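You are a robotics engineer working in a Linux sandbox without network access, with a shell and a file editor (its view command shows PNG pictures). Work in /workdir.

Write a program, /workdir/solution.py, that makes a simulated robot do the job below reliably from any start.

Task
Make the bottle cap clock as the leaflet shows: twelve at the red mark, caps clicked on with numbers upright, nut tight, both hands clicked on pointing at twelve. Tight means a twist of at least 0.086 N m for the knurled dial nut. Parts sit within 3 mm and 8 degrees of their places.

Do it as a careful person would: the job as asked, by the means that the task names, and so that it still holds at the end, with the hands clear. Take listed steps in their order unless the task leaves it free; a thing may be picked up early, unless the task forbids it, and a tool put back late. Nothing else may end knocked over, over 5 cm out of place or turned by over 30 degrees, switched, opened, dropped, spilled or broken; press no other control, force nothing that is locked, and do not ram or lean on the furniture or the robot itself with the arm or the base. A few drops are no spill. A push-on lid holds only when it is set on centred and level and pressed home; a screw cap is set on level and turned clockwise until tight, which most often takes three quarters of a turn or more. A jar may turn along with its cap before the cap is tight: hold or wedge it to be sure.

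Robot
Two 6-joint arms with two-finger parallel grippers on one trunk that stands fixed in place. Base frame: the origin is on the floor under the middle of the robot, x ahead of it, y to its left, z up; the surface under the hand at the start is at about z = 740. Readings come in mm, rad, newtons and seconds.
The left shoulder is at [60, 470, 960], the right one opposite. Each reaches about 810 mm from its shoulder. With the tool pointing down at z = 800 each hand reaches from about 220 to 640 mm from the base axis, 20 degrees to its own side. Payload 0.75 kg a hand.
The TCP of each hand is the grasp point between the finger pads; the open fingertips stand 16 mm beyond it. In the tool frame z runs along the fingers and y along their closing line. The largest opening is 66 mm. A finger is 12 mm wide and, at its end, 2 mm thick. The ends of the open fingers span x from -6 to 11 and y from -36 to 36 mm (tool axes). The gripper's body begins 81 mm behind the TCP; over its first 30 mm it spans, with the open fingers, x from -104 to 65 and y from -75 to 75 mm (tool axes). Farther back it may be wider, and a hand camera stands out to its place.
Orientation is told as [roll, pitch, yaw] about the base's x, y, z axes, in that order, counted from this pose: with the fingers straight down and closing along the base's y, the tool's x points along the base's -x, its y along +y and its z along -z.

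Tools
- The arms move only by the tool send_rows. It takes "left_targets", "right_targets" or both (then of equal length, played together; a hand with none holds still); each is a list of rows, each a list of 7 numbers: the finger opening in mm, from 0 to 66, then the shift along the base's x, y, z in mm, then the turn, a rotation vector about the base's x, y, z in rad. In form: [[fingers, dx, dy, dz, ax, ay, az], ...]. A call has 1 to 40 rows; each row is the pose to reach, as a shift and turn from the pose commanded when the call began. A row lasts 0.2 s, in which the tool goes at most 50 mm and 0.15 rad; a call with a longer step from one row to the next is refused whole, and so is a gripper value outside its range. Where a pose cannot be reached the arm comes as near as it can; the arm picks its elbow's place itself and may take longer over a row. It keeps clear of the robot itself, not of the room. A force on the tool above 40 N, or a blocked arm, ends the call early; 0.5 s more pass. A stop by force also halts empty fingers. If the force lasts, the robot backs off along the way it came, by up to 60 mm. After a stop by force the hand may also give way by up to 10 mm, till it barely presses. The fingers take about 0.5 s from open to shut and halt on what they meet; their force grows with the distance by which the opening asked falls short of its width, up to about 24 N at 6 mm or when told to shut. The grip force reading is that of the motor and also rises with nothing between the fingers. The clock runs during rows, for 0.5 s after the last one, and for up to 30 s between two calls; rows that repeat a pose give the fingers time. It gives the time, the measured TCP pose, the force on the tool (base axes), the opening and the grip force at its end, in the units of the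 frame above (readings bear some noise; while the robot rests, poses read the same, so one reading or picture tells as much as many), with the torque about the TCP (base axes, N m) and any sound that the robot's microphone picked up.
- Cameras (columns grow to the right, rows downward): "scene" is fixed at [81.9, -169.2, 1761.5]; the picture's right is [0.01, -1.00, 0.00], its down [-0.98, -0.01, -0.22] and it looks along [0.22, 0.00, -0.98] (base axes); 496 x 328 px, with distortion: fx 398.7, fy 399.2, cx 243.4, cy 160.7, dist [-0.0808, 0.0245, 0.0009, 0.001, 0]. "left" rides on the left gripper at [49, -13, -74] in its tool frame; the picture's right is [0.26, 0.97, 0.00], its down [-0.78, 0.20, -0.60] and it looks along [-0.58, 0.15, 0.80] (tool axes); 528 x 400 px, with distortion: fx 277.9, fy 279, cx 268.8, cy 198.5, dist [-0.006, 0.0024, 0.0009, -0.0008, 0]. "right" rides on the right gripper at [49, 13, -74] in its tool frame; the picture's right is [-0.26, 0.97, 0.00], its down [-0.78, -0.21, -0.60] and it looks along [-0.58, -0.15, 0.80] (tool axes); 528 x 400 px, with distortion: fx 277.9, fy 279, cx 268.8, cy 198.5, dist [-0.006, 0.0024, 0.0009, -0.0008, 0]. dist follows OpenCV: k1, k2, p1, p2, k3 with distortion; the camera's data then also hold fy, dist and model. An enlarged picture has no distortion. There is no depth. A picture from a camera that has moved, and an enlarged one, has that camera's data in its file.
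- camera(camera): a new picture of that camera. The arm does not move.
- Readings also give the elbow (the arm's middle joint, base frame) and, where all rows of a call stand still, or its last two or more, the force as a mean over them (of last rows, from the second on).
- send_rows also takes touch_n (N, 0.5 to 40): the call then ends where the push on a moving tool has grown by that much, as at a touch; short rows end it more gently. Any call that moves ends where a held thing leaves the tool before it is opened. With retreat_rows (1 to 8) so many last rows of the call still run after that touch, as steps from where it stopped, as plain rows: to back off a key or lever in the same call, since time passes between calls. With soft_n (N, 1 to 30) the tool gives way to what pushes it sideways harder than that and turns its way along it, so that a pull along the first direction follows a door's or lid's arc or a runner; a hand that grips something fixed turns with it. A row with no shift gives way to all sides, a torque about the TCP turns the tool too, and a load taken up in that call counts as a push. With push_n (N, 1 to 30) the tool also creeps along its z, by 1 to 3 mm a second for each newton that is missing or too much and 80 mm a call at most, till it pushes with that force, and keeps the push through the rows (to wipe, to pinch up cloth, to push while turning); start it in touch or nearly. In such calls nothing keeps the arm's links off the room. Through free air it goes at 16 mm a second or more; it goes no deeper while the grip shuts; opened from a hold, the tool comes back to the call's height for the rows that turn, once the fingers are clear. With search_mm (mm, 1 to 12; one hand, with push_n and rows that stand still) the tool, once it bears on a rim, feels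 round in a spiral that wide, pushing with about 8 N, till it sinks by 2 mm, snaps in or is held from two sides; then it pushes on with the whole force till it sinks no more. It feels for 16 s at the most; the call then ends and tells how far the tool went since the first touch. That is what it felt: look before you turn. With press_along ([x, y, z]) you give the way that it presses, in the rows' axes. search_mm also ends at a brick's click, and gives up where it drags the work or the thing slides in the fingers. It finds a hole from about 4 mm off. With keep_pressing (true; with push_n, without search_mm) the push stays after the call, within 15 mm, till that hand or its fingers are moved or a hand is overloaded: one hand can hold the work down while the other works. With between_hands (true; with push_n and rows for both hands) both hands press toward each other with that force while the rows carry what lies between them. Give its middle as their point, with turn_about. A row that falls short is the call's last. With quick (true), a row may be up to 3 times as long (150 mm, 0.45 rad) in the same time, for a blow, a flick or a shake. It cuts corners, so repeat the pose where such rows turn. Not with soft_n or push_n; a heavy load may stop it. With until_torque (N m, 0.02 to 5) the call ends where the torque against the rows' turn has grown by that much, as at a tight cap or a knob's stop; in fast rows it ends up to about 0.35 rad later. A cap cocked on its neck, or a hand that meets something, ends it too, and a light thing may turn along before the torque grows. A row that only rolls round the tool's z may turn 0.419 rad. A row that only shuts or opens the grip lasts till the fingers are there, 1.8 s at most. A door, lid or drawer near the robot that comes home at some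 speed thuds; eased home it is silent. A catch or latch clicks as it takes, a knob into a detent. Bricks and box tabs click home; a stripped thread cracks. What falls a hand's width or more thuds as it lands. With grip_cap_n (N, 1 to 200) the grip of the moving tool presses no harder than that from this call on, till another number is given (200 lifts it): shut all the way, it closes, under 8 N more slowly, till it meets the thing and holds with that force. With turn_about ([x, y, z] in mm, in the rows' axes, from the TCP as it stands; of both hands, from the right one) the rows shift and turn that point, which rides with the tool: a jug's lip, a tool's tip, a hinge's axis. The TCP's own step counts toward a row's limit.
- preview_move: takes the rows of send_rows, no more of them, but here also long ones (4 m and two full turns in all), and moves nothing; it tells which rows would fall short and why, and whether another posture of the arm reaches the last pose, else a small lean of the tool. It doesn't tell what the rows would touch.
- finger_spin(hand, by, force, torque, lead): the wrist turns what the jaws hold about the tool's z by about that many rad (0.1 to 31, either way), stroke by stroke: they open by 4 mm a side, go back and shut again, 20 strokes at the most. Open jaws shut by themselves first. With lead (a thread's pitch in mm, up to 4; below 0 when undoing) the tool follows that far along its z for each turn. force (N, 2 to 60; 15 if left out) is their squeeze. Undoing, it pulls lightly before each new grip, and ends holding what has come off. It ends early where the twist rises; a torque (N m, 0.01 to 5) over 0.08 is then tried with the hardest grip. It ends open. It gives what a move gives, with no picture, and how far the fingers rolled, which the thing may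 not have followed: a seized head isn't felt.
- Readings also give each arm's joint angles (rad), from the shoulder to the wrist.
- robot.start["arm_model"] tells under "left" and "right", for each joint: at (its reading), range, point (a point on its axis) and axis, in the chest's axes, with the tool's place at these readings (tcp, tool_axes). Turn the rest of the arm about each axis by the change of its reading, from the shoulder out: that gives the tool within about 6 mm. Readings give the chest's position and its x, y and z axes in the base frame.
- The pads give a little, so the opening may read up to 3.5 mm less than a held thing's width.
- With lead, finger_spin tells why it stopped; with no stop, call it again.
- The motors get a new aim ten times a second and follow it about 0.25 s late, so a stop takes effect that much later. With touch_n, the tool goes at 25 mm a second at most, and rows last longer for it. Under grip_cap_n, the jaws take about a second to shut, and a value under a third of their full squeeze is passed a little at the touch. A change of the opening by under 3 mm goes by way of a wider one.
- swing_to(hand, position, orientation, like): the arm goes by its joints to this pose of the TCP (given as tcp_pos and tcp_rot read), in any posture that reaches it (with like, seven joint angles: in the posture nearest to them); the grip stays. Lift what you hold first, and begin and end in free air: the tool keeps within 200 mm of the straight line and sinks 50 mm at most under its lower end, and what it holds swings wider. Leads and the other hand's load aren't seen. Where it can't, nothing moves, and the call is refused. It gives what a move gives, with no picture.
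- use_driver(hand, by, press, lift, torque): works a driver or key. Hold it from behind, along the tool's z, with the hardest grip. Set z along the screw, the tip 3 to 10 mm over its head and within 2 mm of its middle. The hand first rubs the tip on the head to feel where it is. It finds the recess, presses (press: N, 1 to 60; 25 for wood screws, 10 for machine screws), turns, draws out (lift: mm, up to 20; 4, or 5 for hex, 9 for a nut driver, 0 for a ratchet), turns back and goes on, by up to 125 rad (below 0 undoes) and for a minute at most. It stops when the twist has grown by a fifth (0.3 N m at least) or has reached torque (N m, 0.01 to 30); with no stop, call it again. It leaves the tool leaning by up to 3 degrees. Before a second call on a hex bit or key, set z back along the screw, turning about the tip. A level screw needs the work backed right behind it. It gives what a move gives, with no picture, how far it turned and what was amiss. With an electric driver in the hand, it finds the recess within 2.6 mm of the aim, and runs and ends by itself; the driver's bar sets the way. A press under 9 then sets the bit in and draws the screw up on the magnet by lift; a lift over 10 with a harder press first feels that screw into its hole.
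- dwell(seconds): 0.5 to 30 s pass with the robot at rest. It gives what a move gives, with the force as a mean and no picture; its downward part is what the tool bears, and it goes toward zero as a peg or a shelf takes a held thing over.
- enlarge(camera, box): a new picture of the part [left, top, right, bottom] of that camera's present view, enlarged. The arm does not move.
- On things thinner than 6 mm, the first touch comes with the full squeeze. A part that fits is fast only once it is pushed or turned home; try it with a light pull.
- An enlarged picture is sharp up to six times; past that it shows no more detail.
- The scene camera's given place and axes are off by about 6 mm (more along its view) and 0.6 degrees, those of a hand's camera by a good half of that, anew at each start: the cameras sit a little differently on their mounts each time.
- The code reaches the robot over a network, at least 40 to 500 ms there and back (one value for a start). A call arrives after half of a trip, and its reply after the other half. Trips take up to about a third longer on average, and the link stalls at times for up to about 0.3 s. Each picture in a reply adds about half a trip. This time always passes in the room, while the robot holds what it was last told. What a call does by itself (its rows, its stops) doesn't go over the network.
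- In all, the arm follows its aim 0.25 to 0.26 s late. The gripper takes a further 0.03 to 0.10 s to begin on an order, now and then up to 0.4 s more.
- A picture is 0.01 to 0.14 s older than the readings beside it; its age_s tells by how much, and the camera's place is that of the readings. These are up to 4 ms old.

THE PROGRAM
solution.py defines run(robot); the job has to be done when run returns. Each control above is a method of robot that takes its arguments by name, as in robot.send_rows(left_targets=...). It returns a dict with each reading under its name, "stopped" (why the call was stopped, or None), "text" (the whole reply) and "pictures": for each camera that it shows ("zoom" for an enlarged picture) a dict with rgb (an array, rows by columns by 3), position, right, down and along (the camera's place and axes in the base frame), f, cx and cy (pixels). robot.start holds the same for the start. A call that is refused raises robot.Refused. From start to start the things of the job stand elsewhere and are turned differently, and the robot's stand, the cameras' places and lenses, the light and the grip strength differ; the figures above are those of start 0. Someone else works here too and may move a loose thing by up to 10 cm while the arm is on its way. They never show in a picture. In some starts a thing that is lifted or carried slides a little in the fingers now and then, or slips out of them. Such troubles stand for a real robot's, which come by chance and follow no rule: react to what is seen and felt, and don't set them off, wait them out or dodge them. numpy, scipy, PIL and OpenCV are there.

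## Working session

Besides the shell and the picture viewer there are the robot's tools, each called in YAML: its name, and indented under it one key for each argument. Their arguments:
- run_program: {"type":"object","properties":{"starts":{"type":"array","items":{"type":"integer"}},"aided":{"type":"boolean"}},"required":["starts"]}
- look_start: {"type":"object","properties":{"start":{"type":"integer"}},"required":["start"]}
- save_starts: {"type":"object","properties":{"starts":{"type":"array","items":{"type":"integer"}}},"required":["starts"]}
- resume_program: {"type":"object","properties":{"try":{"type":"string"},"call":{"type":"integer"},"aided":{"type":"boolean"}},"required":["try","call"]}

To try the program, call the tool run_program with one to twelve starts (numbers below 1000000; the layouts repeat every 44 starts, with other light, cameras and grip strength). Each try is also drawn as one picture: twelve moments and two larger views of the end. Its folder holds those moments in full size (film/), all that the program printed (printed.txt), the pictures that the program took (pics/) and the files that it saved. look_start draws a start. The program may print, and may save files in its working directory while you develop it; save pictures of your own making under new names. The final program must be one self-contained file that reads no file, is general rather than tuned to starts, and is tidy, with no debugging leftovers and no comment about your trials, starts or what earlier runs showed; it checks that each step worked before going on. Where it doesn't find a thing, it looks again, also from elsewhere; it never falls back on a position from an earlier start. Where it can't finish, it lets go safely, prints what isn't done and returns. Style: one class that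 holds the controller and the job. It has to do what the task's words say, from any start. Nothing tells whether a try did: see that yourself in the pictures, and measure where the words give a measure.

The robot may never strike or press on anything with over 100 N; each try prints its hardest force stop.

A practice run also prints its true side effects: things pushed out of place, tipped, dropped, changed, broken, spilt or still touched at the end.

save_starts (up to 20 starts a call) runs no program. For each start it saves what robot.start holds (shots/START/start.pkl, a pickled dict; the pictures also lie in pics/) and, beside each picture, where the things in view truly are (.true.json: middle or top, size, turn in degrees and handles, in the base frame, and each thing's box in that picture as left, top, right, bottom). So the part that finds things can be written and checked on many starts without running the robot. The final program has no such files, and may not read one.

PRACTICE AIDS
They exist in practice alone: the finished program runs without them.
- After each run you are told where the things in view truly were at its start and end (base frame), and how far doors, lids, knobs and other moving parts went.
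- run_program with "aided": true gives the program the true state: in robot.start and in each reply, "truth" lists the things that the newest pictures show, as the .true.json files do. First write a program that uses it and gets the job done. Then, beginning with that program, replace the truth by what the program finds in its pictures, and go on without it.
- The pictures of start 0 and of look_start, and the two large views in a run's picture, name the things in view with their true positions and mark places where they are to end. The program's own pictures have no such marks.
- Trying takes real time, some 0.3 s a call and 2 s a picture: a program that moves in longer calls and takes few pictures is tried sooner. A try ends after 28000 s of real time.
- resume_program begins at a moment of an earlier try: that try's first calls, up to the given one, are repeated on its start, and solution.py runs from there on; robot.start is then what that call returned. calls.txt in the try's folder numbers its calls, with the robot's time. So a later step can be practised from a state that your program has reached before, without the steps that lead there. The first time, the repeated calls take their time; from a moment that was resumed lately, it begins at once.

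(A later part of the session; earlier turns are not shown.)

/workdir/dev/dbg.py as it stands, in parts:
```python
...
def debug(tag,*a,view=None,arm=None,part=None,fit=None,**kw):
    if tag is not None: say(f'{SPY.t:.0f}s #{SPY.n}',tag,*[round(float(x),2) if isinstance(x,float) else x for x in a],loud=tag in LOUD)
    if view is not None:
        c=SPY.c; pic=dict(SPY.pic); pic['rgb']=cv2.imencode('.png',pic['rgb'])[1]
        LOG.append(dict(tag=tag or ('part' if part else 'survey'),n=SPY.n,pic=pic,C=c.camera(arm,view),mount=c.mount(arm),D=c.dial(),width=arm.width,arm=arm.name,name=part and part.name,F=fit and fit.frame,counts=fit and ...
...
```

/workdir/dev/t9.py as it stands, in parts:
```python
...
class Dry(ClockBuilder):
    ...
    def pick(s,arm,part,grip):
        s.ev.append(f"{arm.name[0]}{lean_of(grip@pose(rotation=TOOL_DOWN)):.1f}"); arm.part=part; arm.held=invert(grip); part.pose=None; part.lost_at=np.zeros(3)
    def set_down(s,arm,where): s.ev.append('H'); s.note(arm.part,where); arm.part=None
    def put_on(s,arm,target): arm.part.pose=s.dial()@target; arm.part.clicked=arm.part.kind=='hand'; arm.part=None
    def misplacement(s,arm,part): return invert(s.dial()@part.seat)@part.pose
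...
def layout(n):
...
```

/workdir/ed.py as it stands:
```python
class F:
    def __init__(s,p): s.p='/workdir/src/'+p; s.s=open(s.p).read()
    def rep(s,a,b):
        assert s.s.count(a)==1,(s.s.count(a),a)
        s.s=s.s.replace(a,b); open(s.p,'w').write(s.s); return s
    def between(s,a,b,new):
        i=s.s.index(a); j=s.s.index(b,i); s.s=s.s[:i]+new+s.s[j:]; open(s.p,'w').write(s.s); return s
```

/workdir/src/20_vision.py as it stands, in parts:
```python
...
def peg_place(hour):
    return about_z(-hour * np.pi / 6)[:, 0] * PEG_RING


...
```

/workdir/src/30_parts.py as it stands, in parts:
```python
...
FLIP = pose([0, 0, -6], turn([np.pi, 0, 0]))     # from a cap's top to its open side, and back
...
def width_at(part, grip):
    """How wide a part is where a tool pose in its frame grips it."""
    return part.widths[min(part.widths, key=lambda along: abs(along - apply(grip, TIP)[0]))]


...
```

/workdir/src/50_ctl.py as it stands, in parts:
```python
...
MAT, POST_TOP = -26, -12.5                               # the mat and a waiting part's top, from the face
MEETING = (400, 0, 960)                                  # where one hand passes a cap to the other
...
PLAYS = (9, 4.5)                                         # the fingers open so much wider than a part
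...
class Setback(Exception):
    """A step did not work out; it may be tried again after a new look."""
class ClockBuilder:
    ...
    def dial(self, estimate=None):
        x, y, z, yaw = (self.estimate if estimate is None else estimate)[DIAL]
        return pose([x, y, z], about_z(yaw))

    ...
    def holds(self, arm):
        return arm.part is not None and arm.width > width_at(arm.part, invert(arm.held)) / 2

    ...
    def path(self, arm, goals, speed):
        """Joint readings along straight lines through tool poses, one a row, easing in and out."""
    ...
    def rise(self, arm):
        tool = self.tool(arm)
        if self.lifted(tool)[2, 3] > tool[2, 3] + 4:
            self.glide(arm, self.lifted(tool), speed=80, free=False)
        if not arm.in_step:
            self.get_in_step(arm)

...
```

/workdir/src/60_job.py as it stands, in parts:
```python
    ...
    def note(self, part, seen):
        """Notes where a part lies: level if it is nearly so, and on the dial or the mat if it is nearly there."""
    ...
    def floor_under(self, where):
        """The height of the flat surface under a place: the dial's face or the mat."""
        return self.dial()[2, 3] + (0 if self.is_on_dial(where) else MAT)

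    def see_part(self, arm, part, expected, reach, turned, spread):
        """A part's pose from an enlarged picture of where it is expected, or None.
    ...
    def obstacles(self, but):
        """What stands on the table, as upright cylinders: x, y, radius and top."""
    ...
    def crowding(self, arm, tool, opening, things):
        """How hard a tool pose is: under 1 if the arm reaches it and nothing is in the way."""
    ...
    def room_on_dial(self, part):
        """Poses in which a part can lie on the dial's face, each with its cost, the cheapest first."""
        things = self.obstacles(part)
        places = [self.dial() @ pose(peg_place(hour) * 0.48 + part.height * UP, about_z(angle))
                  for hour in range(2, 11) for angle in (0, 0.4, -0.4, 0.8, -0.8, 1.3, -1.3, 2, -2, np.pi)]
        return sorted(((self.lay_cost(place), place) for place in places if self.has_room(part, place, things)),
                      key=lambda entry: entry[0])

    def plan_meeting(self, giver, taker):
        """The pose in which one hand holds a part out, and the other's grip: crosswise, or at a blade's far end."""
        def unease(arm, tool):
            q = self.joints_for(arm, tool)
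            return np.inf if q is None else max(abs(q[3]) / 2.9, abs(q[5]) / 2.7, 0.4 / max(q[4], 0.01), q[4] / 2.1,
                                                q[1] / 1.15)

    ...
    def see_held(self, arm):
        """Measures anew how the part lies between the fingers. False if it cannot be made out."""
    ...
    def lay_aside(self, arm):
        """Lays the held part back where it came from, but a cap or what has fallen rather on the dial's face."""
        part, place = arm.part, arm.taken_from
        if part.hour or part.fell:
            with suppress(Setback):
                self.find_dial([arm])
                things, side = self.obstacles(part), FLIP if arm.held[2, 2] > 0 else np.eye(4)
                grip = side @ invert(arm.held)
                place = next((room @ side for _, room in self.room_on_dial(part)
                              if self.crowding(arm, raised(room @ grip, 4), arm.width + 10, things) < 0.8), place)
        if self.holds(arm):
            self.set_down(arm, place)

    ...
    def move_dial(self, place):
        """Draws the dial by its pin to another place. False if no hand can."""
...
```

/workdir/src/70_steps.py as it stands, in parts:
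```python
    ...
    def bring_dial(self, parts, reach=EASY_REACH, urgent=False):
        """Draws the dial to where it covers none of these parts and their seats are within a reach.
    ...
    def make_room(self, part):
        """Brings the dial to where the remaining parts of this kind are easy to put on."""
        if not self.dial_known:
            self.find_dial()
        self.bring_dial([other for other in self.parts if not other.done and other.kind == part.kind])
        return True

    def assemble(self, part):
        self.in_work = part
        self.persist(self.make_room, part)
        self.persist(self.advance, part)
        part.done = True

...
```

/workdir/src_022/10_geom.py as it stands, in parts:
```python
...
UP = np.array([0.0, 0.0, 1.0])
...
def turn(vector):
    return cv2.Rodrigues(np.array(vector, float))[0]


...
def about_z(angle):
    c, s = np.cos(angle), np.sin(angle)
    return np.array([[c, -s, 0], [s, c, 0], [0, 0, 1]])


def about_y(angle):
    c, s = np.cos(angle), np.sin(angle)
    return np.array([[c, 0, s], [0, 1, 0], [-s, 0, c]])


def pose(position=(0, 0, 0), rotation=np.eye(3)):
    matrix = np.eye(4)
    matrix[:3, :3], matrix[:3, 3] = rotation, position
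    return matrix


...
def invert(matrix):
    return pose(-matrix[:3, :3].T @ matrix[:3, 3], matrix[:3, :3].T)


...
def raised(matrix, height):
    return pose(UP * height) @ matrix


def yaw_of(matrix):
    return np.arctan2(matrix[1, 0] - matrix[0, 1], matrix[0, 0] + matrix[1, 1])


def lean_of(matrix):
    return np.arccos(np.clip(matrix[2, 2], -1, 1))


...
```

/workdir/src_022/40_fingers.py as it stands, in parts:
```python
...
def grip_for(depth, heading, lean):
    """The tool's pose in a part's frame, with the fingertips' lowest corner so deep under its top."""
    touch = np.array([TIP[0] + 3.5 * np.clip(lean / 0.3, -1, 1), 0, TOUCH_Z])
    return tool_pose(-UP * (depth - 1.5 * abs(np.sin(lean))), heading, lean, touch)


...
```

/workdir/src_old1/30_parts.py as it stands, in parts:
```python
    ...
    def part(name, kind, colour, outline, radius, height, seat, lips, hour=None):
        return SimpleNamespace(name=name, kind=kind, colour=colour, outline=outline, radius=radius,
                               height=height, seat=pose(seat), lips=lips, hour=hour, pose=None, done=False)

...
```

```bash
cd /workdir && cat > dev/t20.py <<'EOF'
# dry recoveries from random drops
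import sys; sys.path.insert(0,'/workdir/dev')
from t9 import *
import copy
def turn_over(s,part):
    plan=s.plan(part,[(0,raised(part.pose,30))],anywhere=True)
    if plan is None: s.bring_dial([part],urgent=True); raise Setback('no hand can take overturned')
    g,grip,_=plan; t=[a for a in s.arms if a is not g][0]; s.pick(g,part,grip); g.taken_from=None
    w,gr=s.plan_meeting(g,t); g.part=None; things=s.obstacles(part)
    place=next((room for _,room in s.room_on_dial(part) if s.crowding(t,raised(room@gr,4),width_at(part,gr)+9,things)<.8),None)
    if place is None: raise RuntimeError('noroom')
    s.ev.append('O'); s.note(part,place)
Dry.turn_over=turn_over
def rest(c,part,xy,yaw):
    things=c.obstacles(part); R=about_z(yaw)
    def h(p,r): 
        m=np.linalg.norm(things[:,:2]-p,axis=1)<things[:,2]+r
        return things[m,3].max()
    if part.kind!='hand':
        a,b=h(xy,-1),h(xy,part.radius)
        if b>a+.5: return None
        return pose([*xy,a+part.height],R)
    xs=np.arange(-20,max(part.spine)+2,2.); zs=np.array([h(xy+R[:2,0]*x,7 if abs(x)<6 else 3.5) for x in xs]); com=10 if 'hour' in part.name else 19
    side=np.array([h(xy+R[:2,0]*x,0) for x in xs])
    if ((zs>side+.5).sum()>0) and (side.max()<zs.max()-.5): return None
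    best=None
    for i in np.flatnonzero(xs<=com):
        for j in np.flatnonzero(xs>com):
            k=(zs[j]-zs[i])/(xs[j]-xs[i]); z0=zs[i]-k*xs[i]
            if best is None or z0+k*com>best[0]+1e-6: best=(z0+k*com,k,z0)
    if abs(best[1])>.6: return None
    return pose([*xy,best[2]],R@about_y(-np.arctan(best[1])))@pose([0,0,5.5])
if __name__=='__main__':
  tot={}
  for n in range(int(sys.argv[1]),int(sys.argv[2]),int(sys.argv[3])):
    c=layout(n); rng=np.random.default_rng(n)
    for p in c.parts:
        if not p.hour:
            for k in range(int(sys.argv[4])):
                d=copy.copy(c); d.arms=[copy.copy(a) for a in c.arms]; d.parts=[copy.copy(q) for q in c.parts]; d.estimate=c.estimate.copy(); d.drawn=c.drawn.copy(); d.covariance=c.covariance.copy(); d.ev=[]
                q=[q for q in d.parts if q.name==p.name][0]; d.make_room(q); d.ev=[]; a=q.pose; q.pose=None
                while 1:
                    u=rng.uniform(0,1); xy=a[:2,3]*(1-u)+d.dial()[:2,3]*u+rng.normal(0,12,2)
                    w=rest(d,q,xy,yaw_of(a)*(1-u)+yaw_of(d.dial())*u+rng.normal(0,.4))
                    if w is not None: break
                over=q.kind!='washer' and rng.uniform()<.2
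                q.pose=w@FLIP if over else w; q.fell=True; q.lost_at=w[:3,3]
                try: d.assemble(q); r='ok'
                except (Setback,RuntimeError) as e: r=f'FAIL {e}'
                t=tot.setdefault(p.name,[0,0]); t[1]+=1; t[0]+=r!='ok'
                if r!='ok' or len(d.ev)>6: print(n,k,p.name,(w[:3,3]-d.dial()[:3,3]).round(),f'lean {lean_of(w):.2f} yaw {np.degrees(yaw_of(w)):.0f}',over,r,''.join(d.ev),flush=True)
        if not p.done: c.assemble(p)
  print(tot)
EOF
time (python3 dev/t20.py 0 44 4 5 > /tmp/a.txt 2>&1 &  python3 dev/t20.py 1 44 4 5 > /tmp/b.txt 2>&1; wait); cat /tmp/a.txt /tmp/b.txt | cut -c1-230
```

```text
0 0 washer [ -6. 108.   7.] lean 0.00 yaw -62 False FAIL no arm can carry the washer to its place !!!!!!!!!!!!!
0 0 nut [21. 75.  6.] lean 0.00 yaw -60 True FAIL the nut does not stay in its place l3.0Or0.0r3.1Or0.0r3.1Or0.0r3.1Or0.0r3.1Or0.0r3.1Or0.0r3.1Or0.0
0 1 nut [16. 48.  6.] lean 0.00 yaw -48 False FAIL the nut does not stay in its place r0.0r3.1Or0.0r3.1Or0.0r3.1Or0.0r3.1Or0.0r3.1Or0.0r3.1Or0.0r3.1O
0 2 nut [ 68. 235. -20.] lean 0.00 yaw -108 False FAIL the nut does not stay in its place l0.4r3.1Or0.0r3.1Or0.0r3.1Or0.0r3.1Or0.0r3.1Or0.0r3.1Or0.0r3.1O
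0 3 nut [ 43. 218. -20.] lean 0.00 yaw -165 True FAIL the nut does not stay in its place l3.1Or0.0r3.1Or0.0r3.1Or0.0r3.1Or0.0r3.1Or0.0r3.1Or0.0r3.1Or0.0
0 4 nut [ 40. 137. -20.] lean 0.00 yaw -113 False FAIL the nut does not stay in its place l0.5r3.1Or0.0r3.1Or0.0r3.1Or0.0r3.1Or0.0r3.1Or0.0r3.1Or0.0r3.1O
0 0 minute hand [  54. -306.  -20.] lean 0.00 yaw 40 True FAIL noroom r3.1
4 4 washer [ 5. 95.  7.] lean 0.00 yaw 3 False FAIL no arm can carry the washer to its place !!!!!!!!!!!!!
4 0 nut [ 36. 154. -20.] lean 0.00 yaw -69 False FAIL the nut does not stay in its place l0.2r3.0Or0.2r3.0Or0.2r3.0Or0.2r3.0Or0.2r3.0Or0.2r3.0Or0.2r3.0O
4 1 nut [ 85. 241. -20.] lean 0.00 yaw -154 False FAIL the nut does not stay in its place l0.2r3.0Or0.2r3.0Or0.2r3.0Or0.2r3.0Or0.2r3.0Or0.2r3.0Or0.2r3.0O
4 2 nut [ 96. 236. -20.] lean 0.00 yaw -131 False FAIL the nut does not stay in its place l0.2r3.0Or0.2r3.0Or0.2r3.0Or0.2r3.0Or0.2r3.0Or0.2r3.0Or0.2r3.0O
4 3 nut [101. 238. -20.] lean 0.00 yaw -105 False FAIL the nut does not stay in its place l0.2r3.0Or0.0r3.0Or0.0r3.0Or0.0r3.0Or0.0r3.0Or0.0r3.0Or0.0r3.0O
4 4 nut [12. 60.  6.] lean 0.00 yaw 41 False FAIL the nut does not stay in its place l0.2r3.0Or0.0r3.0Or0.0r3.0Or0.0r3.0Or0.0r3.0Or0.0r3.0Or0.0r3.0O
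8 0 nut [ 40. 106.   6.] lean 0.00 yaw 17 True FAIL the nut does not stay in its place l3.1Or0.2r3.0Or0.2r3.0Or0.2r3.0Or0.2r3.0Or0.2r3.0Or0.2r3.0Or0.2
8 1 nut [ 31. 223. -20.] lean 0.00 yaw 155 False FAIL the nut does not stay in its place l0.2r3.0Or0.2r3.0Or0.2r3.0Or0.2r3.0Or0.2r3.0Or0.2r3.0Or0.2r3.0O
8 2 nut [-8. 55.  6.] lean 0.00 yaw 4 False FAIL the nut does not stay in its place l0.2r3.0Or0.2r3.0Or0.2r3.0Or0.2r3.0Or0.2r3.0Or0.2r3.0Or0.2r3.0O
8 3 nut [ 48. 268. -20.] lean 0.00 yaw 178 False FAIL the nut does not stay in its place l0.2r3.0Or0.2r3.0Or0.2r3.0Or0.2r3.0Or0.2r3.0Or0.2r3.0Or0.2r3.0O
8 4 nut [ 28. 154. -20.] lean 0.00 yaw 100 False FAIL the nut does not stay in its place l0.2r3.0Or0.2r3.0Or0.2r3.0Or0.2r3.0Or0.2r3.0Or0.2r3.0Or0.2r3.0O
12 4 washer [ 9. 96.  7.] lean 0.00 yaw -3 False FAIL no arm can carry the washer to its place !!!!!!!!!!!!!
12 0 nut [ 97. 286. -20.] lean 0.00 yaw 146 False FAIL the nut does not stay in its place l0.3l2.8Ol0.3l2.8Ol0.3l2.8Ol0.3l2.8Ol0.3l2.8Ol0.3l2.8Ol0.3l2.8O
12 1 nut [ 97. 234. -20.] lean 0.00 yaw 108 False FAIL the nut does not stay in its place l0.3l2.8Ol0.3l2.8Ol0.3l2.8Ol0.3l2.8Ol0.3l2.8Ol0.3l2.8Ol0.3l2.8O
12 2 nut [ 93. 270. -20.] lean 0.00 yaw 132 True FAIL the nut does not stay in its place l3.1Ol0.3l2.8Ol0.3l2.8Ol0.3l2.8Ol0.3l2.8Ol0.3l2.8Ol0.3l2.8Ol0.3
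12 3 nut [ 91. 215. -20.] lean 0.00 yaw 132 False FAIL the nut does not stay in its place l0.3l2.8Or0.3l2.8Ol0.3l2.8Ol0.3l2.8Ol0.3l2.8Ol0.3l2.8Ol0.3l2.8O
12 4 nut [36. 75. 12.] lean 0.00 yaw 16 False FAIL the nut does not stay in its place l0.3l2.8Ol0.3l2.8Ol0.3l2.8Ol0.3l2.8Ol0.3l2.8Ol0.3l2.8Ol0.3l2.8O
16 0 nut [ 61. 234.  -9.] lean 0.00 yaw 146 False FAIL the nut does not stay in its place l0.2r3.1Or0.0r3.1Or0.0r3.1Or0.0r3.1Or0.0r3.1Or0.0r3.1Or0.0r3.1O
16 1 nut [ 22. 113.   6.] lean 0.00 yaw 89 False FAIL the nut does not stay in its place l0.2r3.1Or0.0r3.1Or0.0r3.1Or0.0r3.1Or0.0r3.1Or0.0r3.1Or0.0r3.1O
16 2 nut [ 66. 298. -20.] lean 0.00 yaw 159 False FAIL the nut does not stay in its place l0.2r3.1Or0.0r3.1Or0.0r3.1Or0.0r3.1Or0.0r3.1Or0.0r3.1Or0.0r3.1O
16 3 nut [ 2. 38.  6.] lean 0.00 yaw 12 False FAIL the nut does not stay in its place r0.2r3.1Or0.0r3.1Or0.0r3.1Or0.0r3.1Or0.0r3.1Or0.0r3.1Or0.0r3.1O
16 4 nut [ 39. 270. -20.] lean 0.00 yaw 130 False FAIL the nut does not stay in its place l0.2r3.1Or0.0r3.1Or0.0r3.1Or0.0r3.1Or0.0r3.1Or0.0r3.1Or0.0r3.1O
20 0 nut [-14.  20.   6.] lean 0.00 yaw -64 False FAIL the nut does not stay in its place r0.2r3.0Or0.2r3.0Or0.2r3.0Or0.2r3.0Or0.2r3.0Or0.2r3.0Or0.2r3.0O
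20 1 nut [ 57. 136. -20.] lean 0.00 yaw 26 True FAIL the nut does not stay in its place D[-20, -10]l3.1Or0.0r3.1Or0.0r3.1Or0.0r3.1Or0.0r3.1Or0.0r3.1Or0.0r3.1Or0.0
20 2 nut [-21.  47.   6.] lean 0.00 yaw -38 False FAIL the nut does not stay in its place r0.2r3.0Or0.2r3.0Or0.2r3.0Or0.2r3.0Or0.2r3.0Or0.2r3.0Or0.2r3.0O
20 3 nut [ 48. 243. -20.] lean 0.00 yaw 167 False FAIL the nut does not stay in its place l0.5r3.0Or0.2r3.0Or0.2r3.0Or0.2r3.0Or0.2r3.0Or0.2r3.0Or0.2r3.0O
20 4 nut [ 65. 239. -20.] lean 0.00 yaw 171 False FAIL the nut does not stay in its place l0.5r3.0Or0.2r3.0Or0.2r3.0Or0.2r3.0Or0.2r3.0Or0.2r3.0Or0.2r3.0O
20 2 minute hand [  57. -259.  -10.] lean 0.00 yaw -10 True FAIL noroom r3.1
24 0 nut [ 32. 150. -20.] lean 0.00 yaw -75 False FAIL the nut does not stay in its place l0.2r3.1Or0.0r3.1Or0.0r3.1Or0.0r3.1Or0.0r3.1Or0.0r3.1Or0.0r3.1O
24 1 nut [ 4. 56.  6.] lean 0.00 yaw -78 False FAIL the nut does not stay in its place l0.2r3.1Or0.0r3.1Or0.0r3.1Or0.0r3.1Or0.0r3.1Or0.0r3.1Or0.0r3.1O
24 2 nut [ 26. 138. -20.] lean 0.00 yaw -92 False FAIL the nut does not stay in its place l0.2r3.1Or0.0r3.1Or0.0r3.1Or0.0r3.1Or0.0r3.1Or0.0r3.1Or0.0r3.1O
24 3 nut [ 27. 243. -20.] lean 0.00 yaw -173 False FAIL the nut does not stay in its place l0.2r3.1Or0.0r3.1Or0.0r3.1Or0.0r3.1Or0.0r3.1Or0.0r3.1Or0.0r3.1O
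24 4 nut [23. 40.  6.] lean 0.00 yaw -90 True FAIL the nut does not stay in its place l3.1Or0.0r3.1Or0.0r3.1Or0.0r3.1Or0.0r3.1Or0.0r3.1Or0.0r3.1Or0.0
28 0 nut [ 17. 271. -20.] lean 0.00 yaw 146 True FAIL the nut does not stay in its place l3.1Or0.0r3.1Or0.0r3.1Or0.0r3.1Or0.0r3.1Or0.0r3.1Or0.0r3.1Or0.0
28 1 nut [ 36. 208. -20.] lean 0.00 yaw 123 False FAIL the nut does not stay in its place l0.2r3.1Or0.0r3.1Or0.0r3.1Or0.0r3.1Or0.0r3.1Or0.0r3.1Or0.0r3.1O
28 2 nut [-7. 17.  6.] lean 0.00 yaw -36 False FAIL the nut does not stay in its place r0.0r3.1Or0.0r3.1Or0.0r3.1Or0.0r3.1Or0.0r3.1Or0.0r3.1Or0.0r3.1O
28 3 nut [ 28. 150. -20.] lean 0.00 yaw 43 False FAIL the nut does not stay in its place l0.2r3.1Or0.0r3.1Or0.0r3.1Or0.0r3.1Or0.0r3.1Or0.0r3.1Or0.0r3.1O
28 4 nut [ 56. 260. -20.] lean 0.00 yaw 150 False FAIL the nut does not stay in its place l0.2r3.1Or0.0r3.1Or0.0r3.1Or0.0r3.1Or0.0r3.1Or0.0r3.1Or0.0r3.1O
32 0 nut [ 91. 276. -20.] lean 0.00 yaw 172 True FAIL the nut does not stay in its place l3.1Or0.3r2.8Or0.3r2.8Or0.3r2.8Or0.3r2.8Or0.3r2.8Or0.3r2.8Or0.3
32 1 nut [ 6. 29.  6.] lean 0.00 yaw -26 False FAIL the nut does not stay in its place l0.3r2.8Or0.3r2.8Or0.3r2.8Or0.3r2.8Or0.3r2.8Or0.3r2.8Or0.3r2.8O
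32 2 nut [110. 205. -20.] lean 0.00 yaw 102 False FAIL the nut does not stay in its place l0.3r2.8Or0.3r2.8Or0.3r2.8Or0.3r2.8Or0.3r2.8Or0.3r2.8Or0.3r2.8O
32 3 nut [ 92. 247. -20.] lean 0.00 yaw -156 False FAIL the nut does not stay in its place l0.3r2.8Or0.3r2.8Or0.3r2.8Or0.3r2.8Or0.3r2.8Or0.3r2.8Or0.3r2.8O
32 4 nut [ 51. 126. -20.] lean 0.00 yaw 88 False FAIL the nut does not stay in its place l0.3r2.8Or0.3r2.8Or0.3r2.8Or0.3r2.8Or0.3r2.8Or0.3r2.8Or0.3r2.8O
32 0 hour hand [ -7. -70.   7.] lean 0.10 yaw -12 True FAIL noroom r3.1
32 2 hour hand [ -30. -284.  -13.] lean 0.00 yaw -18 True FAIL noroom r3.1
32 0 minute hand [  30. -115.    6.] lean 0.00 yaw 13 True FAIL noroom r3.0
32 1 minute hand [ 21. -76.  11.] lean 0.00 yaw -19 True FAIL noroom r3.0
36 1 washer [ 7. 92.  7.] lean 0.00 yaw 56 False FAIL no arm can carry the washer to its place !!!!!!!!!!!!!
36 0 nut [ 71. 192. -20.] lean 0.00 yaw -3 False FAIL the nut does not stay in its place l0.5r3.1Or0.0r3.1Or0.0r3.1Or0.0r3.1Or0.0r3.1Or0.0r3.1Or0.0r3.1O
36 1 nut [ 45. 240. -20.] lean 0.00 yaw 22 False FAIL the nut does not stay in its place l0.5r3.1Or0.0r3.1Or0.0r3.1Or0.0r3.1Or0.0r3.1Or0.0r3.1Or0.0r3.1O
36 2 nut [ 58. 227. -20.] lean 0.00 yaw 27 False FAIL the nut does not stay in its place l0.5r3.1Or0.0r3.1Or0.0r3.1Or0.0r3.1Or0.0r3.1Or0.0r3.1Or0.0r3.1O
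36 3 nut [28. 29.  6.] lean 0.00 yaw 5 True FAIL the nut does not stay in its place r3.1Or0.0r3.1Or0.0r3.1Or0.0r3.1Or0.0r3.1Or0.0r3.1Or0.0r3.1Or0.0
36 4 nut [ 62. 286. -20.] lean 0.00 yaw -0 False FAIL the nut does not stay in its place l0.4r3.1Or0.0r3.1Or0.0r3.1Or0.0r3.1Or0.0r3.1Or0.0r3.1Or0.0r3.1O
36 2 minute hand [ 39. -89.  11.] lean 0.00 yaw -14 True FAIL noroom r3.1
40 0 nut [ 48. 219. -20.] lean 0.00 yaw 142 False FAIL the nut does not stay in its place l0.3r3.0Or0.2r3.0Or0.2r3.0Or0.2r3.0Or0.2r3.0Or0.2r3.0Or0.2r3.0O
40 1 nut [ 42. 266. -20.] lean 0.00 yaw 161 True FAIL the nut does not stay in its place l3.1Or0.2r3.0Or0.2r3.0Or0.2r3.0Or0.2r3.0Or0.2r3.0Or0.2r3.0Or0.2
40 2 nut [ 49. 130. -20.] lean 0.00 yaw 97 False FAIL the nut does not stay in its place l0.3r3.0Or0.2r3.0Or0.2r3.0Or0.2r3.0Or0.2r3.0Or0.2r3.0Or0.2r3.0O
40 3 nut [ 36. 178. -20.] lean 0.00 yaw 130 False FAIL the nut does not stay in its place l0.3r3.0Or0.2r3.0Or0.2r3.0Or0.2r3.0Or0.2r3.0Or0.2r3.0Or0.2r3.0O
40 4 nut [ 20. 131. -20.] lean 0.00 yaw 52 False FAIL the nut does not stay in its place l0.3r3.0Or0.2r3.0Or0.2r3.0Or0.2r3.0Or0.2r3.0Or0.2r3.0Or0.2r3.0O
{'washer': [4, 55], 'nut': [55, 55], 'hour hand': [2, 55], 'minute hand': [5, 55]}
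1 0 washer [ 33. 135. -24.] lean 0.00 yaw 58 False FAIL no arm can carry the washer to its place D[-5, -5]!!!!!!!!!!!!
1 0 nut [-19.   8.   6.] lean 0.00 yaw -3 True FAIL the nut does not stay in its place r3.1Or0.0r3.1Or0.0r3.1Or0.0r3.1Or0.0r3.1Or0.0r3.1Or0.0r3.1Or0.0
1 1 nut [ 2. 33.  6.] lean 0.00 yaw -20 False FAIL the nut does not stay in its place r0.0r3.1Or0.0r3.1Or0.0r3.1Or0.0r3.1Or0.0r3.1Or0.0r3.1Or0.0r3.1O
1 2 nut [43. 94. 12.] lean 0.00 yaw 71 False FAIL the nut does not stay in its place r0.5r3.1Or0.0r3.1Or0.0r3.1Or0.0r3.1Or0.0r3.1Or0.0r3.1Or0.0r3.1O
1 3 nut [21. 71.  6.] lean 0.00 yaw 65 False FAIL the nut does not stay in its place l0.4r3.1Or0.0r3.1Or0.0r3.1Or0.0r3.1Or0.0r3.1Or0.0r3.1Or0.0r3.1O
1 4 nut [ 96. 204. -20.] lean 0.00 yaw 166 False FAIL the nut does not stay in its place l0.5r3.1Or0.0r3.1Or0.0r3.1Or0.0r3.1Or0.0r3.1Or0.0r3.1Or0.0r3.1O
1 1 hour hand [ -24. -247.  -20.] lean 0.00 yaw -38 True FAIL noroom r3.1
1 2 hour hand [ -20. -178.  -12.] lean 0.18 yaw 17 True FAIL noroom r3.1
5 0 nut [ 43. 135. -20.] lean 0.00 yaw 66 False FAIL the nut does not stay in its place l0.3r3.0Or0.2r3.0Or0.2r3.0Or0.2r3.0Or0.2r3.0Or0.2r3.0Or0.2r3.0O
5 1 nut [-9. 37.  6.] lean 0.00 yaw 1 True FAIL the nut does not stay in its place l3.0Or0.2r3.0Or0.2r3.0Or0.2r3.0Or0.2r3.0Or0.2r3.0Or0.2r3.0Or0.2
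5 2 nut [ 60. 230. -20.] lean 0.00 yaw 112 True FAIL the nut does not stay in its place l3.1Or0.2r3.0Or0.2r3.0Or0.2r3.0Or0.2r3.0Or0.2r3.0Or0.2r3.0Or0.2
5 3 nut [ 42. 208. -20.] lean 0.00 yaw 123 False FAIL the nut does not stay in its place l0.3r3.0Or0.2r3.0Or0.2r3.0Or0.2r3.0Or0.2r3.0Or0.2r3.0Or0.2r3.0O
5 4 nut [36. 89. 12.] lean 0.00 yaw 55 True FAIL the nut does not stay in its place l3.0Or0.2r3.0Or0.2r3.0Or0.2r3.0Or0.2r3.0Or0.2r3.0Or0.2r3.0Or0.2
9 1 washer [-3. 96.  7.] lean 0.00 yaw 6 False FAIL no arm can carry the washer to its place !!!!!!!!!!!!!
9 0 nut [ 61. 212. -20.] lean 0.00 yaw -177 False FAIL the nut does not stay in its place l0.3r3.0Or0.2r3.0Or0.2r3.0Or0.2r3.0Or0.2r3.0Or0.2r3.0Or0.2r3.0O
9 1 nut [17. 17.  6.] lean 0.00 yaw 33 True FAIL the nut does not stay in its place r2.8Or0.2r3.0Or0.2r3.0Or0.2r3.0Or0.2r3.0Or0.2r3.0Or0.2r3.0Or0.2
9 2 nut [ 73. 258. -20.] lean 0.00 yaw 157 True FAIL the nut does not stay in its place l3.1Or0.2r3.0Or0.2r3.0Or0.2r3.0Or0.2r3.0Or0.2r3.0Or0.2r3.0Or0.2
9 3 nut [ 64. 260. -20.] lean 0.00 yaw 135 True FAIL the nut does not stay in its place l3.1Or0.2r3.0Or0.2r3.0Or0.2r3.0Or0.2r3.0Or0.2r3.0Or0.2r3.0Or0.2
9 4 nut [ 8. 65.  6.] lean 0.00 yaw 34 False FAIL the nut does not stay in its place l0.3r3.0Or0.2r3.0Or0.2r3.0Or0.2r3.0Or0.2r3.0Or0.2r3.0Or0.2r3.0O
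13 0 nut [126. 290. -20.] lean 0.00 yaw -157 False FAIL the nut does not stay in its place l0.4r3.0Or0.2r3.0Or0.2r3.0Or0.2r3.0Or0.2r3.0Or0.2r3.0Or0.2r3.0O
13 1 nut [ 63. 143. -20.] lean 0.00 yaw 73 True FAIL the nut does not stay in its place l3.0Or0.2r3.0Or0.2r3.0Or0.2r3.0Or0.2r3.0Or0.2r3.0Or0.2r3.0Or0.2
13 2 nut [ 23. 114.   6.] lean 0.00 yaw 28 True FAIL the nut does not stay in its place l3.1Or0.2r3.0Or0.2r3.0Or0.2r3.0Or0.2r3.0Or0.2r3.0Or0.2r3.0Or0.2
13 3 nut [-10.  42.   6.] lean 0.00 yaw 33 False FAIL the nut does not stay in its place r0.3r3.0Or0.2r3.0Or0.2r3.0Or0.2r3.0Or0.2r3.0Or0.2r3.0Or0.2r3.0O
13 4 nut [100. 278. -20.] lean 0.00 yaw 150 False FAIL the nut does not stay in its place l0.4r3.0Or0.3r3.0Or0.2r3.0Or0.2r3.0Or0.2r3.0Or0.2r3.0Or0.2r3.0O
13 2 hour hand [ -64. -286.  -13.] lean 0.00 yaw -25 True FAIL noroom r3.1
13 3 minute hand [ -2. -20.   6.] lean 0.00 yaw 8 False FAIL no arm can carry the minute hand to its place !!!!!!!!!!!!!
17 0 nut [-18.  27.   6.] lean 0.00 yaw -11 False FAIL the nut does not stay in its place r0.0r3.1Or0.0r3.1Or0.0r3.1Or0.0r3.1Or0.0r3.1Or0.0r3.1Or0.0r3.1O
17 1 nut [ 40. 270. -20.] lean 0.00 yaw -144 True FAIL the nut does not stay in its place l3.1Or0.0r3.1Or0.0r3.1Or0.0r3.1Or0.0r3.1Or0.0r3.1Or0.0r3.1Or0.0
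17 2 nut [ 19. 207. -20.] lean 0.00 yaw -137 False FAIL the nut does not stay in its place l0.2r3.1Or0.0r3.1Or0.0r3.1Or0.0r3.1Or0.0r3.1Or0.0r3.1Or0.0r3.1O
17 3 nut [-2. 38.  6.] lean 0.00 yaw -30 True FAIL the nut does not stay in its place l3.1Or0.0r3.1Or0.0r3.1Or0.0r3.1Or0.0r3.1Or0.0r3.1Or0.0r3.1Or0.0
17 4 nut [ 26. 217. -20.] lean 0.00 yaw -141 False FAIL the nut does not stay in its place l0.2r3.1Or0.0r3.1Or0.0r3.1Or0.0r3.1Or0.0r3.1Or0.0r3.1Or0.0r3.1O
21 0 nut [ 37. 245. -20.] lean 0.00 yaw 129 True FAIL the nut does not stay in its place l3.1Or0.2r3.1Or0.2r3.1Or0.2r3.1Or0.2r3.1Or0.2r3.1Or0.2r3.1Or0.2
21 1 nut [ 42. 256. -20.] lean 0.00 yaw 121 False FAIL the nut does not stay in its place l0.4r3.1Or0.2r3.1Or0.2r3.1Or0.2r3.1Or0.2r3.1Or0.2r3.1Or0.2r3.1O
21 2 nut [ 9. 56.  6.] lean 0.00 yaw 27 False FAIL the nut does not stay in its place r0.3r3.1Or0.2r3.1Or0.2r3.1Or0.2r3.1Or0.2r3.1Or0.2r3.1Or0.2r3.1O
21 3 nut [19. -6.  6.] lean 0.00 yaw 31 False FAIL the nut does not stay in its place r0.0r3.1Or0.2r3.1Or0.2r3.1Or0.2r3.1Or0.2r3.1Or0.2r3.1Or0.2r3.1O
21 4 nut [ 2. 26.  6.] lean 0.00 yaw -11 False FAIL the nut does not stay in its place r0.2r3.1Or0.2r3.1Or0.2r3.1Or0.2r3.1Or0.2r3.1Or0.2r3.1Or0.2r3.1O
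25 0 nut [ 29. 250. -20.] lean 0.00 yaw -153 True FAIL the nut does not stay in its place l3.1Or0.0r3.1Or0.0r3.1Or0.0r3.1Or0.0r3.1Or0.0r3.1Or0.0r3.1Or0.0
25 1 nut [ 0. 49.  6.] lean 0.00 yaw -11 True FAIL the nut does not stay in its place r3.0Or0.0r3.1Or0.0r3.1Or0.0r3.1Or0.0r3.1Or0.0r3.1Or0.0r3.1Or0.0
25 2 nut [ 36. 197. -20.] lean 0.00 yaw -109 True FAIL the nut does not stay in its place l3.1Or0.0r3.1Or0.0r3.1Or0.0r3.1Or0.0r3.1Or0.0r3.1Or0.0r3.1Or0.0
25 3 nut [11. 44.  6.] lean 0.00 yaw -45 True FAIL the nut does not stay in its place r3.0Or0.0r3.1Or0.0r3.1Or0.0r3.1Or0.0r3.1Or0.0r3.1Or0.0r3.1Or0.0
25 4 nut [34. 83. 12.] lean 0.00 yaw -9 False FAIL the nut does not stay in its place r0.3r3.1Or0.0r3.1Or0.0r3.1Or0.0r3.1Or0.0r3.1Or0.0r3.1Or0.0r3.1O
29 0 nut [17. 54.  6.] lean 0.00 yaw 17 False FAIL the nut does not stay in its place l0.3r3.0Or0.2r3.0Or0.2r3.0Or0.2r3.0Or0.2r3.0Or0.2r3.0Or0.2r3.0O
29 1 nut [-17.  36.   6.] lean 0.00 yaw 68 False FAIL the nut does not stay in its place r0.2r3.0Or0.2r3.0Or0.2r3.0Or0.2r3.0Or0.2r3.0Or0.2r3.0Or0.2r3.0O
29 2 nut [ 69. 177. -20.] lean 0.00 yaw 99 False FAIL the nut does not stay in its place l0.3r3.0Or0.2r3.0Or0.2r3.0Or0.2r3.0Or0.2r3.0Or0.2r3.0Or0.2r3.0O
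29 3 nut [16. 59.  6.] lean 0.00 yaw -13 False FAIL the nut does not stay in its place l0.3r3.0Or0.2r3.0Or0.2r3.0Or0.2r3.0Or0.2r3.0Or0.2r3.0Or0.2r3.0O
29 4 nut [ 7. 44.  6.] lean 0.00 yaw -9 True FAIL the nut does not stay in its place l3.0Or0.2r3.0Or0.2r3.0Or0.2r3.0Or0.2r3.0Or0.2r3.0Or0.2r3.0Or0.2
33 0 nut [ 50. 198. -20.] lean 0.00 yaw -96 False FAIL the nut does not stay in its place l0.5r3.1Or0.0r3.1Or0.0r3.1Or0.0r3.1Or0.0r3.1Or0.0r3.1Or0.0r3.1O
33 1 nut [ 7. 46.  6.] lean 0.00 yaw -42 False FAIL the nut does not stay in its place r0.0r3.1Or0.0r3.1Or0.0r3.1Or0.0r3.1Or0.0r3.1Or0.0r3.1Or0.0r3.1O
33 2 nut [ 54. 223. -20.] lean 0.00 yaw -145 False FAIL the nut does not stay in its place l0.4r3.1Or0.0r3.1Or0.0r3.1Or0.0r3.1Or0.0r3.1Or0.0r3.1Or0.0r3.1O
33 3 nut [ 5. 92. 12.] lean 0.00 yaw -31 True FAIL the nut does not stay in its place l3.0Or0.0r3.1Or0.0r3.1Or0.0r3.1Or0.0r3.1Or0.0r3.1Or0.0r3.1Or0.0
33 4 nut [ 6. 65.  6.] lean 0.00 yaw -36 True FAIL the nut does not stay in its place r3.0Or0.0r3.1Or0.0r3.1Or0.0r3.1Or0.0r3.1Or0.0r3.1Or0.0r3.1Or0.0
33 2 minute hand [  53. -322.  -13.] lean 0.00 yaw 8 True FAIL noroom r3.1
33 3 minute hand [ 23. -21.   7.] lean 0.08 yaw -16 True FAIL noroom r3.1
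37 0 nut [25. 56.  6.] lean 0.00 yaw -37 False FAIL the nut does not stay in its place r0.5r3.0Or0.2r3.0Or0.2r3.0Or0.2r3.0Or0.2r3.0Or0.2r3.0Or0.2r3.0O
37 1 nut [101. 287. -20.] lean 0.00 yaw -157 False FAIL the nut does not stay in its place l0.4r3.0Or0.3r3.0Or0.2r3.0Or0.2r3.0Or0.2r3.0Or0.2r3.0Or0.2r3.0O
37 2 nut [ 50. 150. -20.] lean 0.00 yaw -72 False FAIL the nut does not stay in its place l0.4r3.0Or0.2r3.0Or0.2r3.0Or0.2r3.0Or0.2r3.0Or0.2r3.0Or0.2r3.0O
37 3 nut [ 85. 303. -20.] lean 0.00 yaw 180 False FAIL the nut does not stay in its place l0.4r3.0Or0.2r3.0Or0.2r3.0Or0.2r3.0Or0.2r3.0Or0.2r3.0Or0.2r3.0O
37 4 nut [ 2. 19.  6.] lean 0.00 yaw -42 False FAIL the nut does not stay in its place r0.3r3.0Or0.2r3.0Or0.2r3.0Or0.2r3.0Or0.2r3.0Or0.2r3.0Or0.2r3.0O
37 2 minute hand [  47. -264.  -13.] lean 0.06 yaw 43 True FAIL noroom r3.1
37 4 minute hand [  6. -64.   8.] lean 0.12 yaw -19 True FAIL noroom r3.1
41 0 nut [ 47. 217. -20.] lean 0.00 yaw 139 False FAIL the nut does not stay in its place l0.0l3.1Ol0.0l3.1Or0.0l3.1Ol0.0l3.1Or0.0l3.1Ol0.0l3.1Or0.0l3.1O
41 1 nut [ 25. 196. -20.] lean 0.00 yaw 162 True FAIL the nut does not stay in its place l3.1Ol0.0l3.1Or0.0l3.1Ol0.0l3.1Or0.0l3.1Ol0.0l3.1Or0.0l3.1Ol0.0
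41 2 nut [11. 30.  6.] lean 0.00 yaw 13 False FAIL the nut does not stay in its place l0.0l3.1Ol0.0l3.1Or0.0l3.1Ol0.0l3.1Or0.0l3.1Ol0.0l3.1Or0.0l3.1O
41 3 nut [ 19. 198. -20.] lean 0.00 yaw 87 False FAIL the nut does not stay in its place l0.0l3.1Ol0.0l3.1Or0.0l3.1Ol0.0l3.1Or0.0l3.1Ol0.0l3.1Or0.0l3.1O
41 4 nut [ 24. 136. -20.] lean 0.00 yaw 82 False FAIL the nut does not stay in its place l0.0l3.1Or0.0l3.1Ol0.0l3.1Or0.0l3.1Ol0.0l3.1Or0.0l3.1Ol0.0l3.1O
{'washer': [2, 55], 'nut': [55, 55], 'hour hand': [3, 55], 'minute hand': [5, 55]}
real	5m42.835s
user	10m15.977s
sys	0m0.252s
```

```bash
cd /workdir && grep -n "floor_under\|def grip_depth\|def note" src/*.py && sed -n '/def note/,/def see_part/p; /def obstacles/,/def fit_fingers/p; /def plan_meeting/,/# ---- handling/p' src/60_job.py
```

```text
src/60_job.py:125:    def note(self, part, seen):
src/60_job.py:131:            room = top[2, 3] - part.height - self.floor_under(top)
src/60_job.py:140:    def floor_under(self, where):
src/60_job.py:190:    def grip_depth(self, part):
src/60_job.py:193:        room = max(top[2, 3] - self.floor_under(top) - 8 * lean_of(top), part.height)
    def note(self, part, seen):
        """Notes where a part lies: level if it is nearly so, and on the dial or the mat if it is nearly there."""
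        side = upper_side(seen)
        top = seen @ side
        if lean_of(top) < 0.1:
            top = pose(top[:3, 3], about_z(yaw_of(top)))
            room = top[2, 3] - part.height - self.floor_under(top)
            top = raised(top, -room if abs(room) < 3 or -5 < room < 0 else 0)
        part.pose = top @ side
        if part.stand is None and part.lost_at is None:
            part.stand = part.pose

    def lose(self, part, near):
        part.pose, part.lost_at, part.fell = None, near, True

    def floor_under(self, where):
        """The height of the flat surface under a place: the dial's face or the mat."""
        return self.dial()[2, 3] + (0 if self.is_on_dial(where) else MAT)

    def see_part(self, arm, part, expected, reach, turned, spread):
    def obstacles(self, but):
        """What stands on the table, as upright cylinders: x, y, radius and top."""
        x, y, z = self.dial()[:3, 3]
        mat = z + MAT if but.pose is None else min(z + MAT, but.pose[2, 3] - but.height)
        things = [(x, y, 1000, mat), (x, y, DIAL_RADIUS, z), (x, y, 4, z + 9), (x, y, 1.7, z + 21.5)]
        for part in self.parts:
            if part.hour and part is not but:
                things.append((*apply(self.dial(), peg_place(part.hour))[:2], PEG_RADIUS, z + PEG_HEIGHT))
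            if part is not but and self.place_of(part) is not None:
                things.extend(cylinders_of(part, self.place_of(part), part.radius))
            if part.stand is not None:
                things.extend(stand_of(part))
        return np.array(things)

    def crowding(self, arm, tool, opening, things):
        """How hard a tool pose is: under 1 if the arm reaches it and nothing is in the way."""
        strain = max(self.strain(arm, tool), self.strain(arm, raised(tool, 25)))
        if strain >= 1:
            return strain
        points = apply(tool, gripper_points(opening, self.mount(arm)))
        things = things[things[:, 3] > points[:, 2].min() + 1.5]
        gaps = np.maximum(np.linalg.norm(points[:, None, :2] - things[:, :2], axis=2) - things[:, 2],
                          points[:, 2:] - things[:, 3])
        return max(strain, (5 - gaps.min(initial=5)) / 4)

    def grip_depth(self, part):
        """How far down the fingertips take a part as it lies, and whether they then touch what it lies on."""
        top = part.pose @ upper_side(part.pose)
        room = max(top[2, 3] - self.floor_under(top) - 8 * lean_of(top), part.height)
        depth = 4.5 if is_overturned(part.pose) else part.depth
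        return min(depth, room), room < depth + 1

    def fit_fingers(self, arm, part, grip, things):
    def plan_meeting(self, giver, taker):
        """The pose in which one hand holds a part out, and the other's grip: crosswise, or at a blade's far end."""
        def unease(arm, tool):
            q = self.joints_for(arm, tool)
            return np.inf if q is None else max(abs(q[3]) / 2.9, abs(q[5]) / 2.7, 0.4 / max(q[4], 0.01), q[4] / 2.1,
                                                q[1] / 1.15)

        part, first = giver.part, invert(giver.held)
        along = max(part.widths, key=lambda along: abs(along - apply(first, TIP)[0]))
        heading = np.arctan2(first[1, 1], first[0, 1]) if along == 0 else 0
        meetings = []
        for tilt, roll, side in product((1.1, 1.3, 1.5), np.arange(12) * np.pi / 6, (0, np.pi)):
            place = pose(MEETING, turn([-taker.side * tilt, 0, 0]) @ about_z(roll))
            grip = pose([along, 0, 0]) @ grip_for(8.4, heading + side, 0.35)
            meetings.append((max(unease(giver, place @ first), unease(taker, place @ grip)), place, grip))
        worst, place, grip = min(meetings, key=lambda meeting: meeting[0])
        debug('  meeting', worst, self.joints_for(giver, place @ invert(giver.held)), self.joints_for(taker, place @ grip))
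        if worst > 1:
            raise Setback("the hands cannot meet")
        return place, grip

    # ---- handling a part
```

```bash
cd /workdir && python3 - <<'EOF'
from ed import F
f=F('60_job.py')
f.rep('''self.floor_under(top)
            top = raised''','''self.floor_under(part, top)
            top = raised''')
f.rep('''self.floor_under(top) - 8''','''self.floor_under(part, top) - 8''')
f.between('''    def floor_under(''','''    def see_part(''','''    def floor_under(self, part, where):
        """The height of the surface under a place, of those that are wider than a part."""
        things = self.obstacles(part)
        under = ((np.linalg.norm(things[:, :2] - where[:2, 3], axis=1) < things[:, 2])
                 & (things[:, 2] > part.radius + 2) & (things[:, 3] < where[2, 3] + 5))
        return things[under, 3].max(initial=self.dial()[2, 3] + MAT)

''')
f.rep('''        places = [self.dial() @ pose(peg_place(hour) * 0.48 + part.height * UP, about_z(angle))
                  for hour in range(2, 11) for angle in (0, 0.4, -0.4, 0.8, -0.8, 1.3, -1.3, 2, -2, np.pi)]''',
'''        rings = (0.48, 0.36, 0.6) if part.kind == "hand" else (0.48,)
        angles = (0, 0.4, -0.4, 0.8, -0.8, 1.3, -1.3, 2, -2, 2.6, -2.6, np.pi)
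        places = [self.dial() @ pose(peg_place(hour) * ring + part.height * UP, about_z(angle))
                  for ring, hour, angle in product(rings, range(2, 11), angles)]''')
f.rep('''    def plan_meeting(self''','''    def free_place(self, arm, part, grip):
        """Where an arm can lay a part on the dial's face, with a grip from the side that is to be up. Or None."""
        things, opening = self.obstacles(part), width_at(part, grip) + PLAYS[0]
        return next((room for _, room in self.room_on_dial(part)
                     if self.crowding(arm, raised(room @ grip, 4), opening, things) < 0.8), None)

    def plan_meeting(self''')
f.between('''        meetings = []
        for tilt, roll''','''        worst, place, grip = min''','''        meetings = []
        for lean, side in product((0.35, 0.55), (0, np.pi)):
            grip = pose([along, 0, 0]) @ grip_for(8.4, heading + side, lean)
            if self.free_place(taker, part, grip) is not None:
                places = [pose(MEETING, turn([-taker.side * tilt, 0, 0]) @ about_z(roll))
                          for tilt, roll in product((1.1, 1.3, 1.5), np.arange(12) * np.pi / 6)]
                meetings += [(max(unease(giver, place @ first), unease(taker, place @ grip), 0.55 + 0.6 * lean),
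                              place, grip) for place in places]
''')
f.between('''        worst, place, grip = min''','''    # ---- handling a part''','''        worst, place, grip = min(meetings, key=lambda meeting: meeting[0], default=(np.inf, None, None))
        debug('  meeting', worst)
        return (place, grip) if worst < 1 else None

''')
f.rep('''    def plan_meeting(self, giver, taker):
        """The pose in which one hand holds a part out, and the other's grip: crosswise, or at a blade's far end."""''',
'''    def plan_meeting(self, part, giver, first, taker):
        """The pose in which one hand holds a part out with a first grip, and the other's grip. Or None.

        The other takes it crosswise, or at the far end of a blade, and has to be able to lay it down.
        """''')
f.rep('''        part, first = giver.part, invert(giver.held)
''','')
f.rep('''        if plan is None:
            self.bring_dial([part], urgent=True)
            raise Setback(f"no hand can take the overturned {part.name}")
        giver, grip, _ = plan
        taker = next(arm for arm in self.arms if arm is not giver)
        debug('turn over', part.name, giver.name)
        self.pick(giver, part, grip)
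        self.rise(giver)
        self.see_held(giver)
        where, grip = self.plan_meeting(giver, taker)
''','''        if plan is None:
            self.bring_dial([part], urgent=True)
            raise Setback(f"no hand can take the overturned {part.name}")
        giver, first, _ = plan
        taker = next(arm for arm in self.arms if arm is not giver)
        meeting = self.plan_meeting(part, giver, first, taker)
        if meeting is None:
            self.move_dial(self.dial()[:2, 3] + [0, 20 * taker.side])
            raise Setback(f"the hands cannot pass the {part.name}")
        where, grip = meeting
        debug('turn over', part.name, giver.name)
        self.pick(giver, part, first)
        self.rise(giver)
        self.see_held(giver)
''')
f.between('''                things, side = self.obstacles(part), FLIP''','''        if self.holds(arm):
            self.set_down''','''                side = FLIP if arm.held[2, 2] > 0 else np.eye(4)
                room = self.free_place(arm, part, side @ invert(arm.held))
                place = place if room is None else room @ side
''')
import re
s=open('dev/t20.py').read()
a=s.index("    g,grip,_=plan;"); b=s.index("Dry.turn_over=")
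s=s[:a]+'''    g,grip,_=plan; t=[a for a in s.arms if a is not g][0]; m=s.plan_meeting(part,g,grip,t)
    if m is None: raise RuntimeError('nomeeting')
    s.pick(g,part,grip); g.part=None; s.ev.append('O'); s.note(part,s.free_place(t,part,m[1]))
'''+s[b:]
s=s.replace("len(d.ev)>6","len(d.ev)>8").replace("''.join(d.ev),flush","''.join(d.ev)[:40],flush")
open('dev/t20.py','w').write(s)
s=open('dev/t9.py').read()
s=s.replace("arm.part.pose=s.dial()@target;","arm.part.pose=raised(s.dial()@target,5.5*(arm.part.kind=='nut'));")
open('dev/t9.py','w').write(s)
EOF
./mk.sh dev/dbg.py; rm -f trace.txt
time (python3 dev/t20.py 0 44 4 5 > /tmp/a.txt 2>&1 &  python3 dev/t20.py 1 44 4 5 > /tmp/b.txt 2>&1; wait); cat /tmp/a.txt /tmp/b.txt | cut -c1-200 | head -50
```

```text
{'washer': [0, 55], 'nut': [0, 55], 'hour hand': [0, 55], 'minute hand': [0, 55]}
1 0 washer [ 33. 135. -24.] lean 0.00 yaw 58 False FAIL no arm can carry the washer to its place D[-5, -5]!!!!!!!!!!!!
13 3 minute hand [ -2. -20.   6.] lean 0.00 yaw 8 False FAIL no arm can carry the minute hand to its place !!!!!!!!!!!!!
{'washer': [1, 55], 'nut': [0, 55], 'hour hand': [0, 55], 'minute hand': [1, 55]}
real	3m59.691s
user	6m55.830s
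sys	0m0.257s
```

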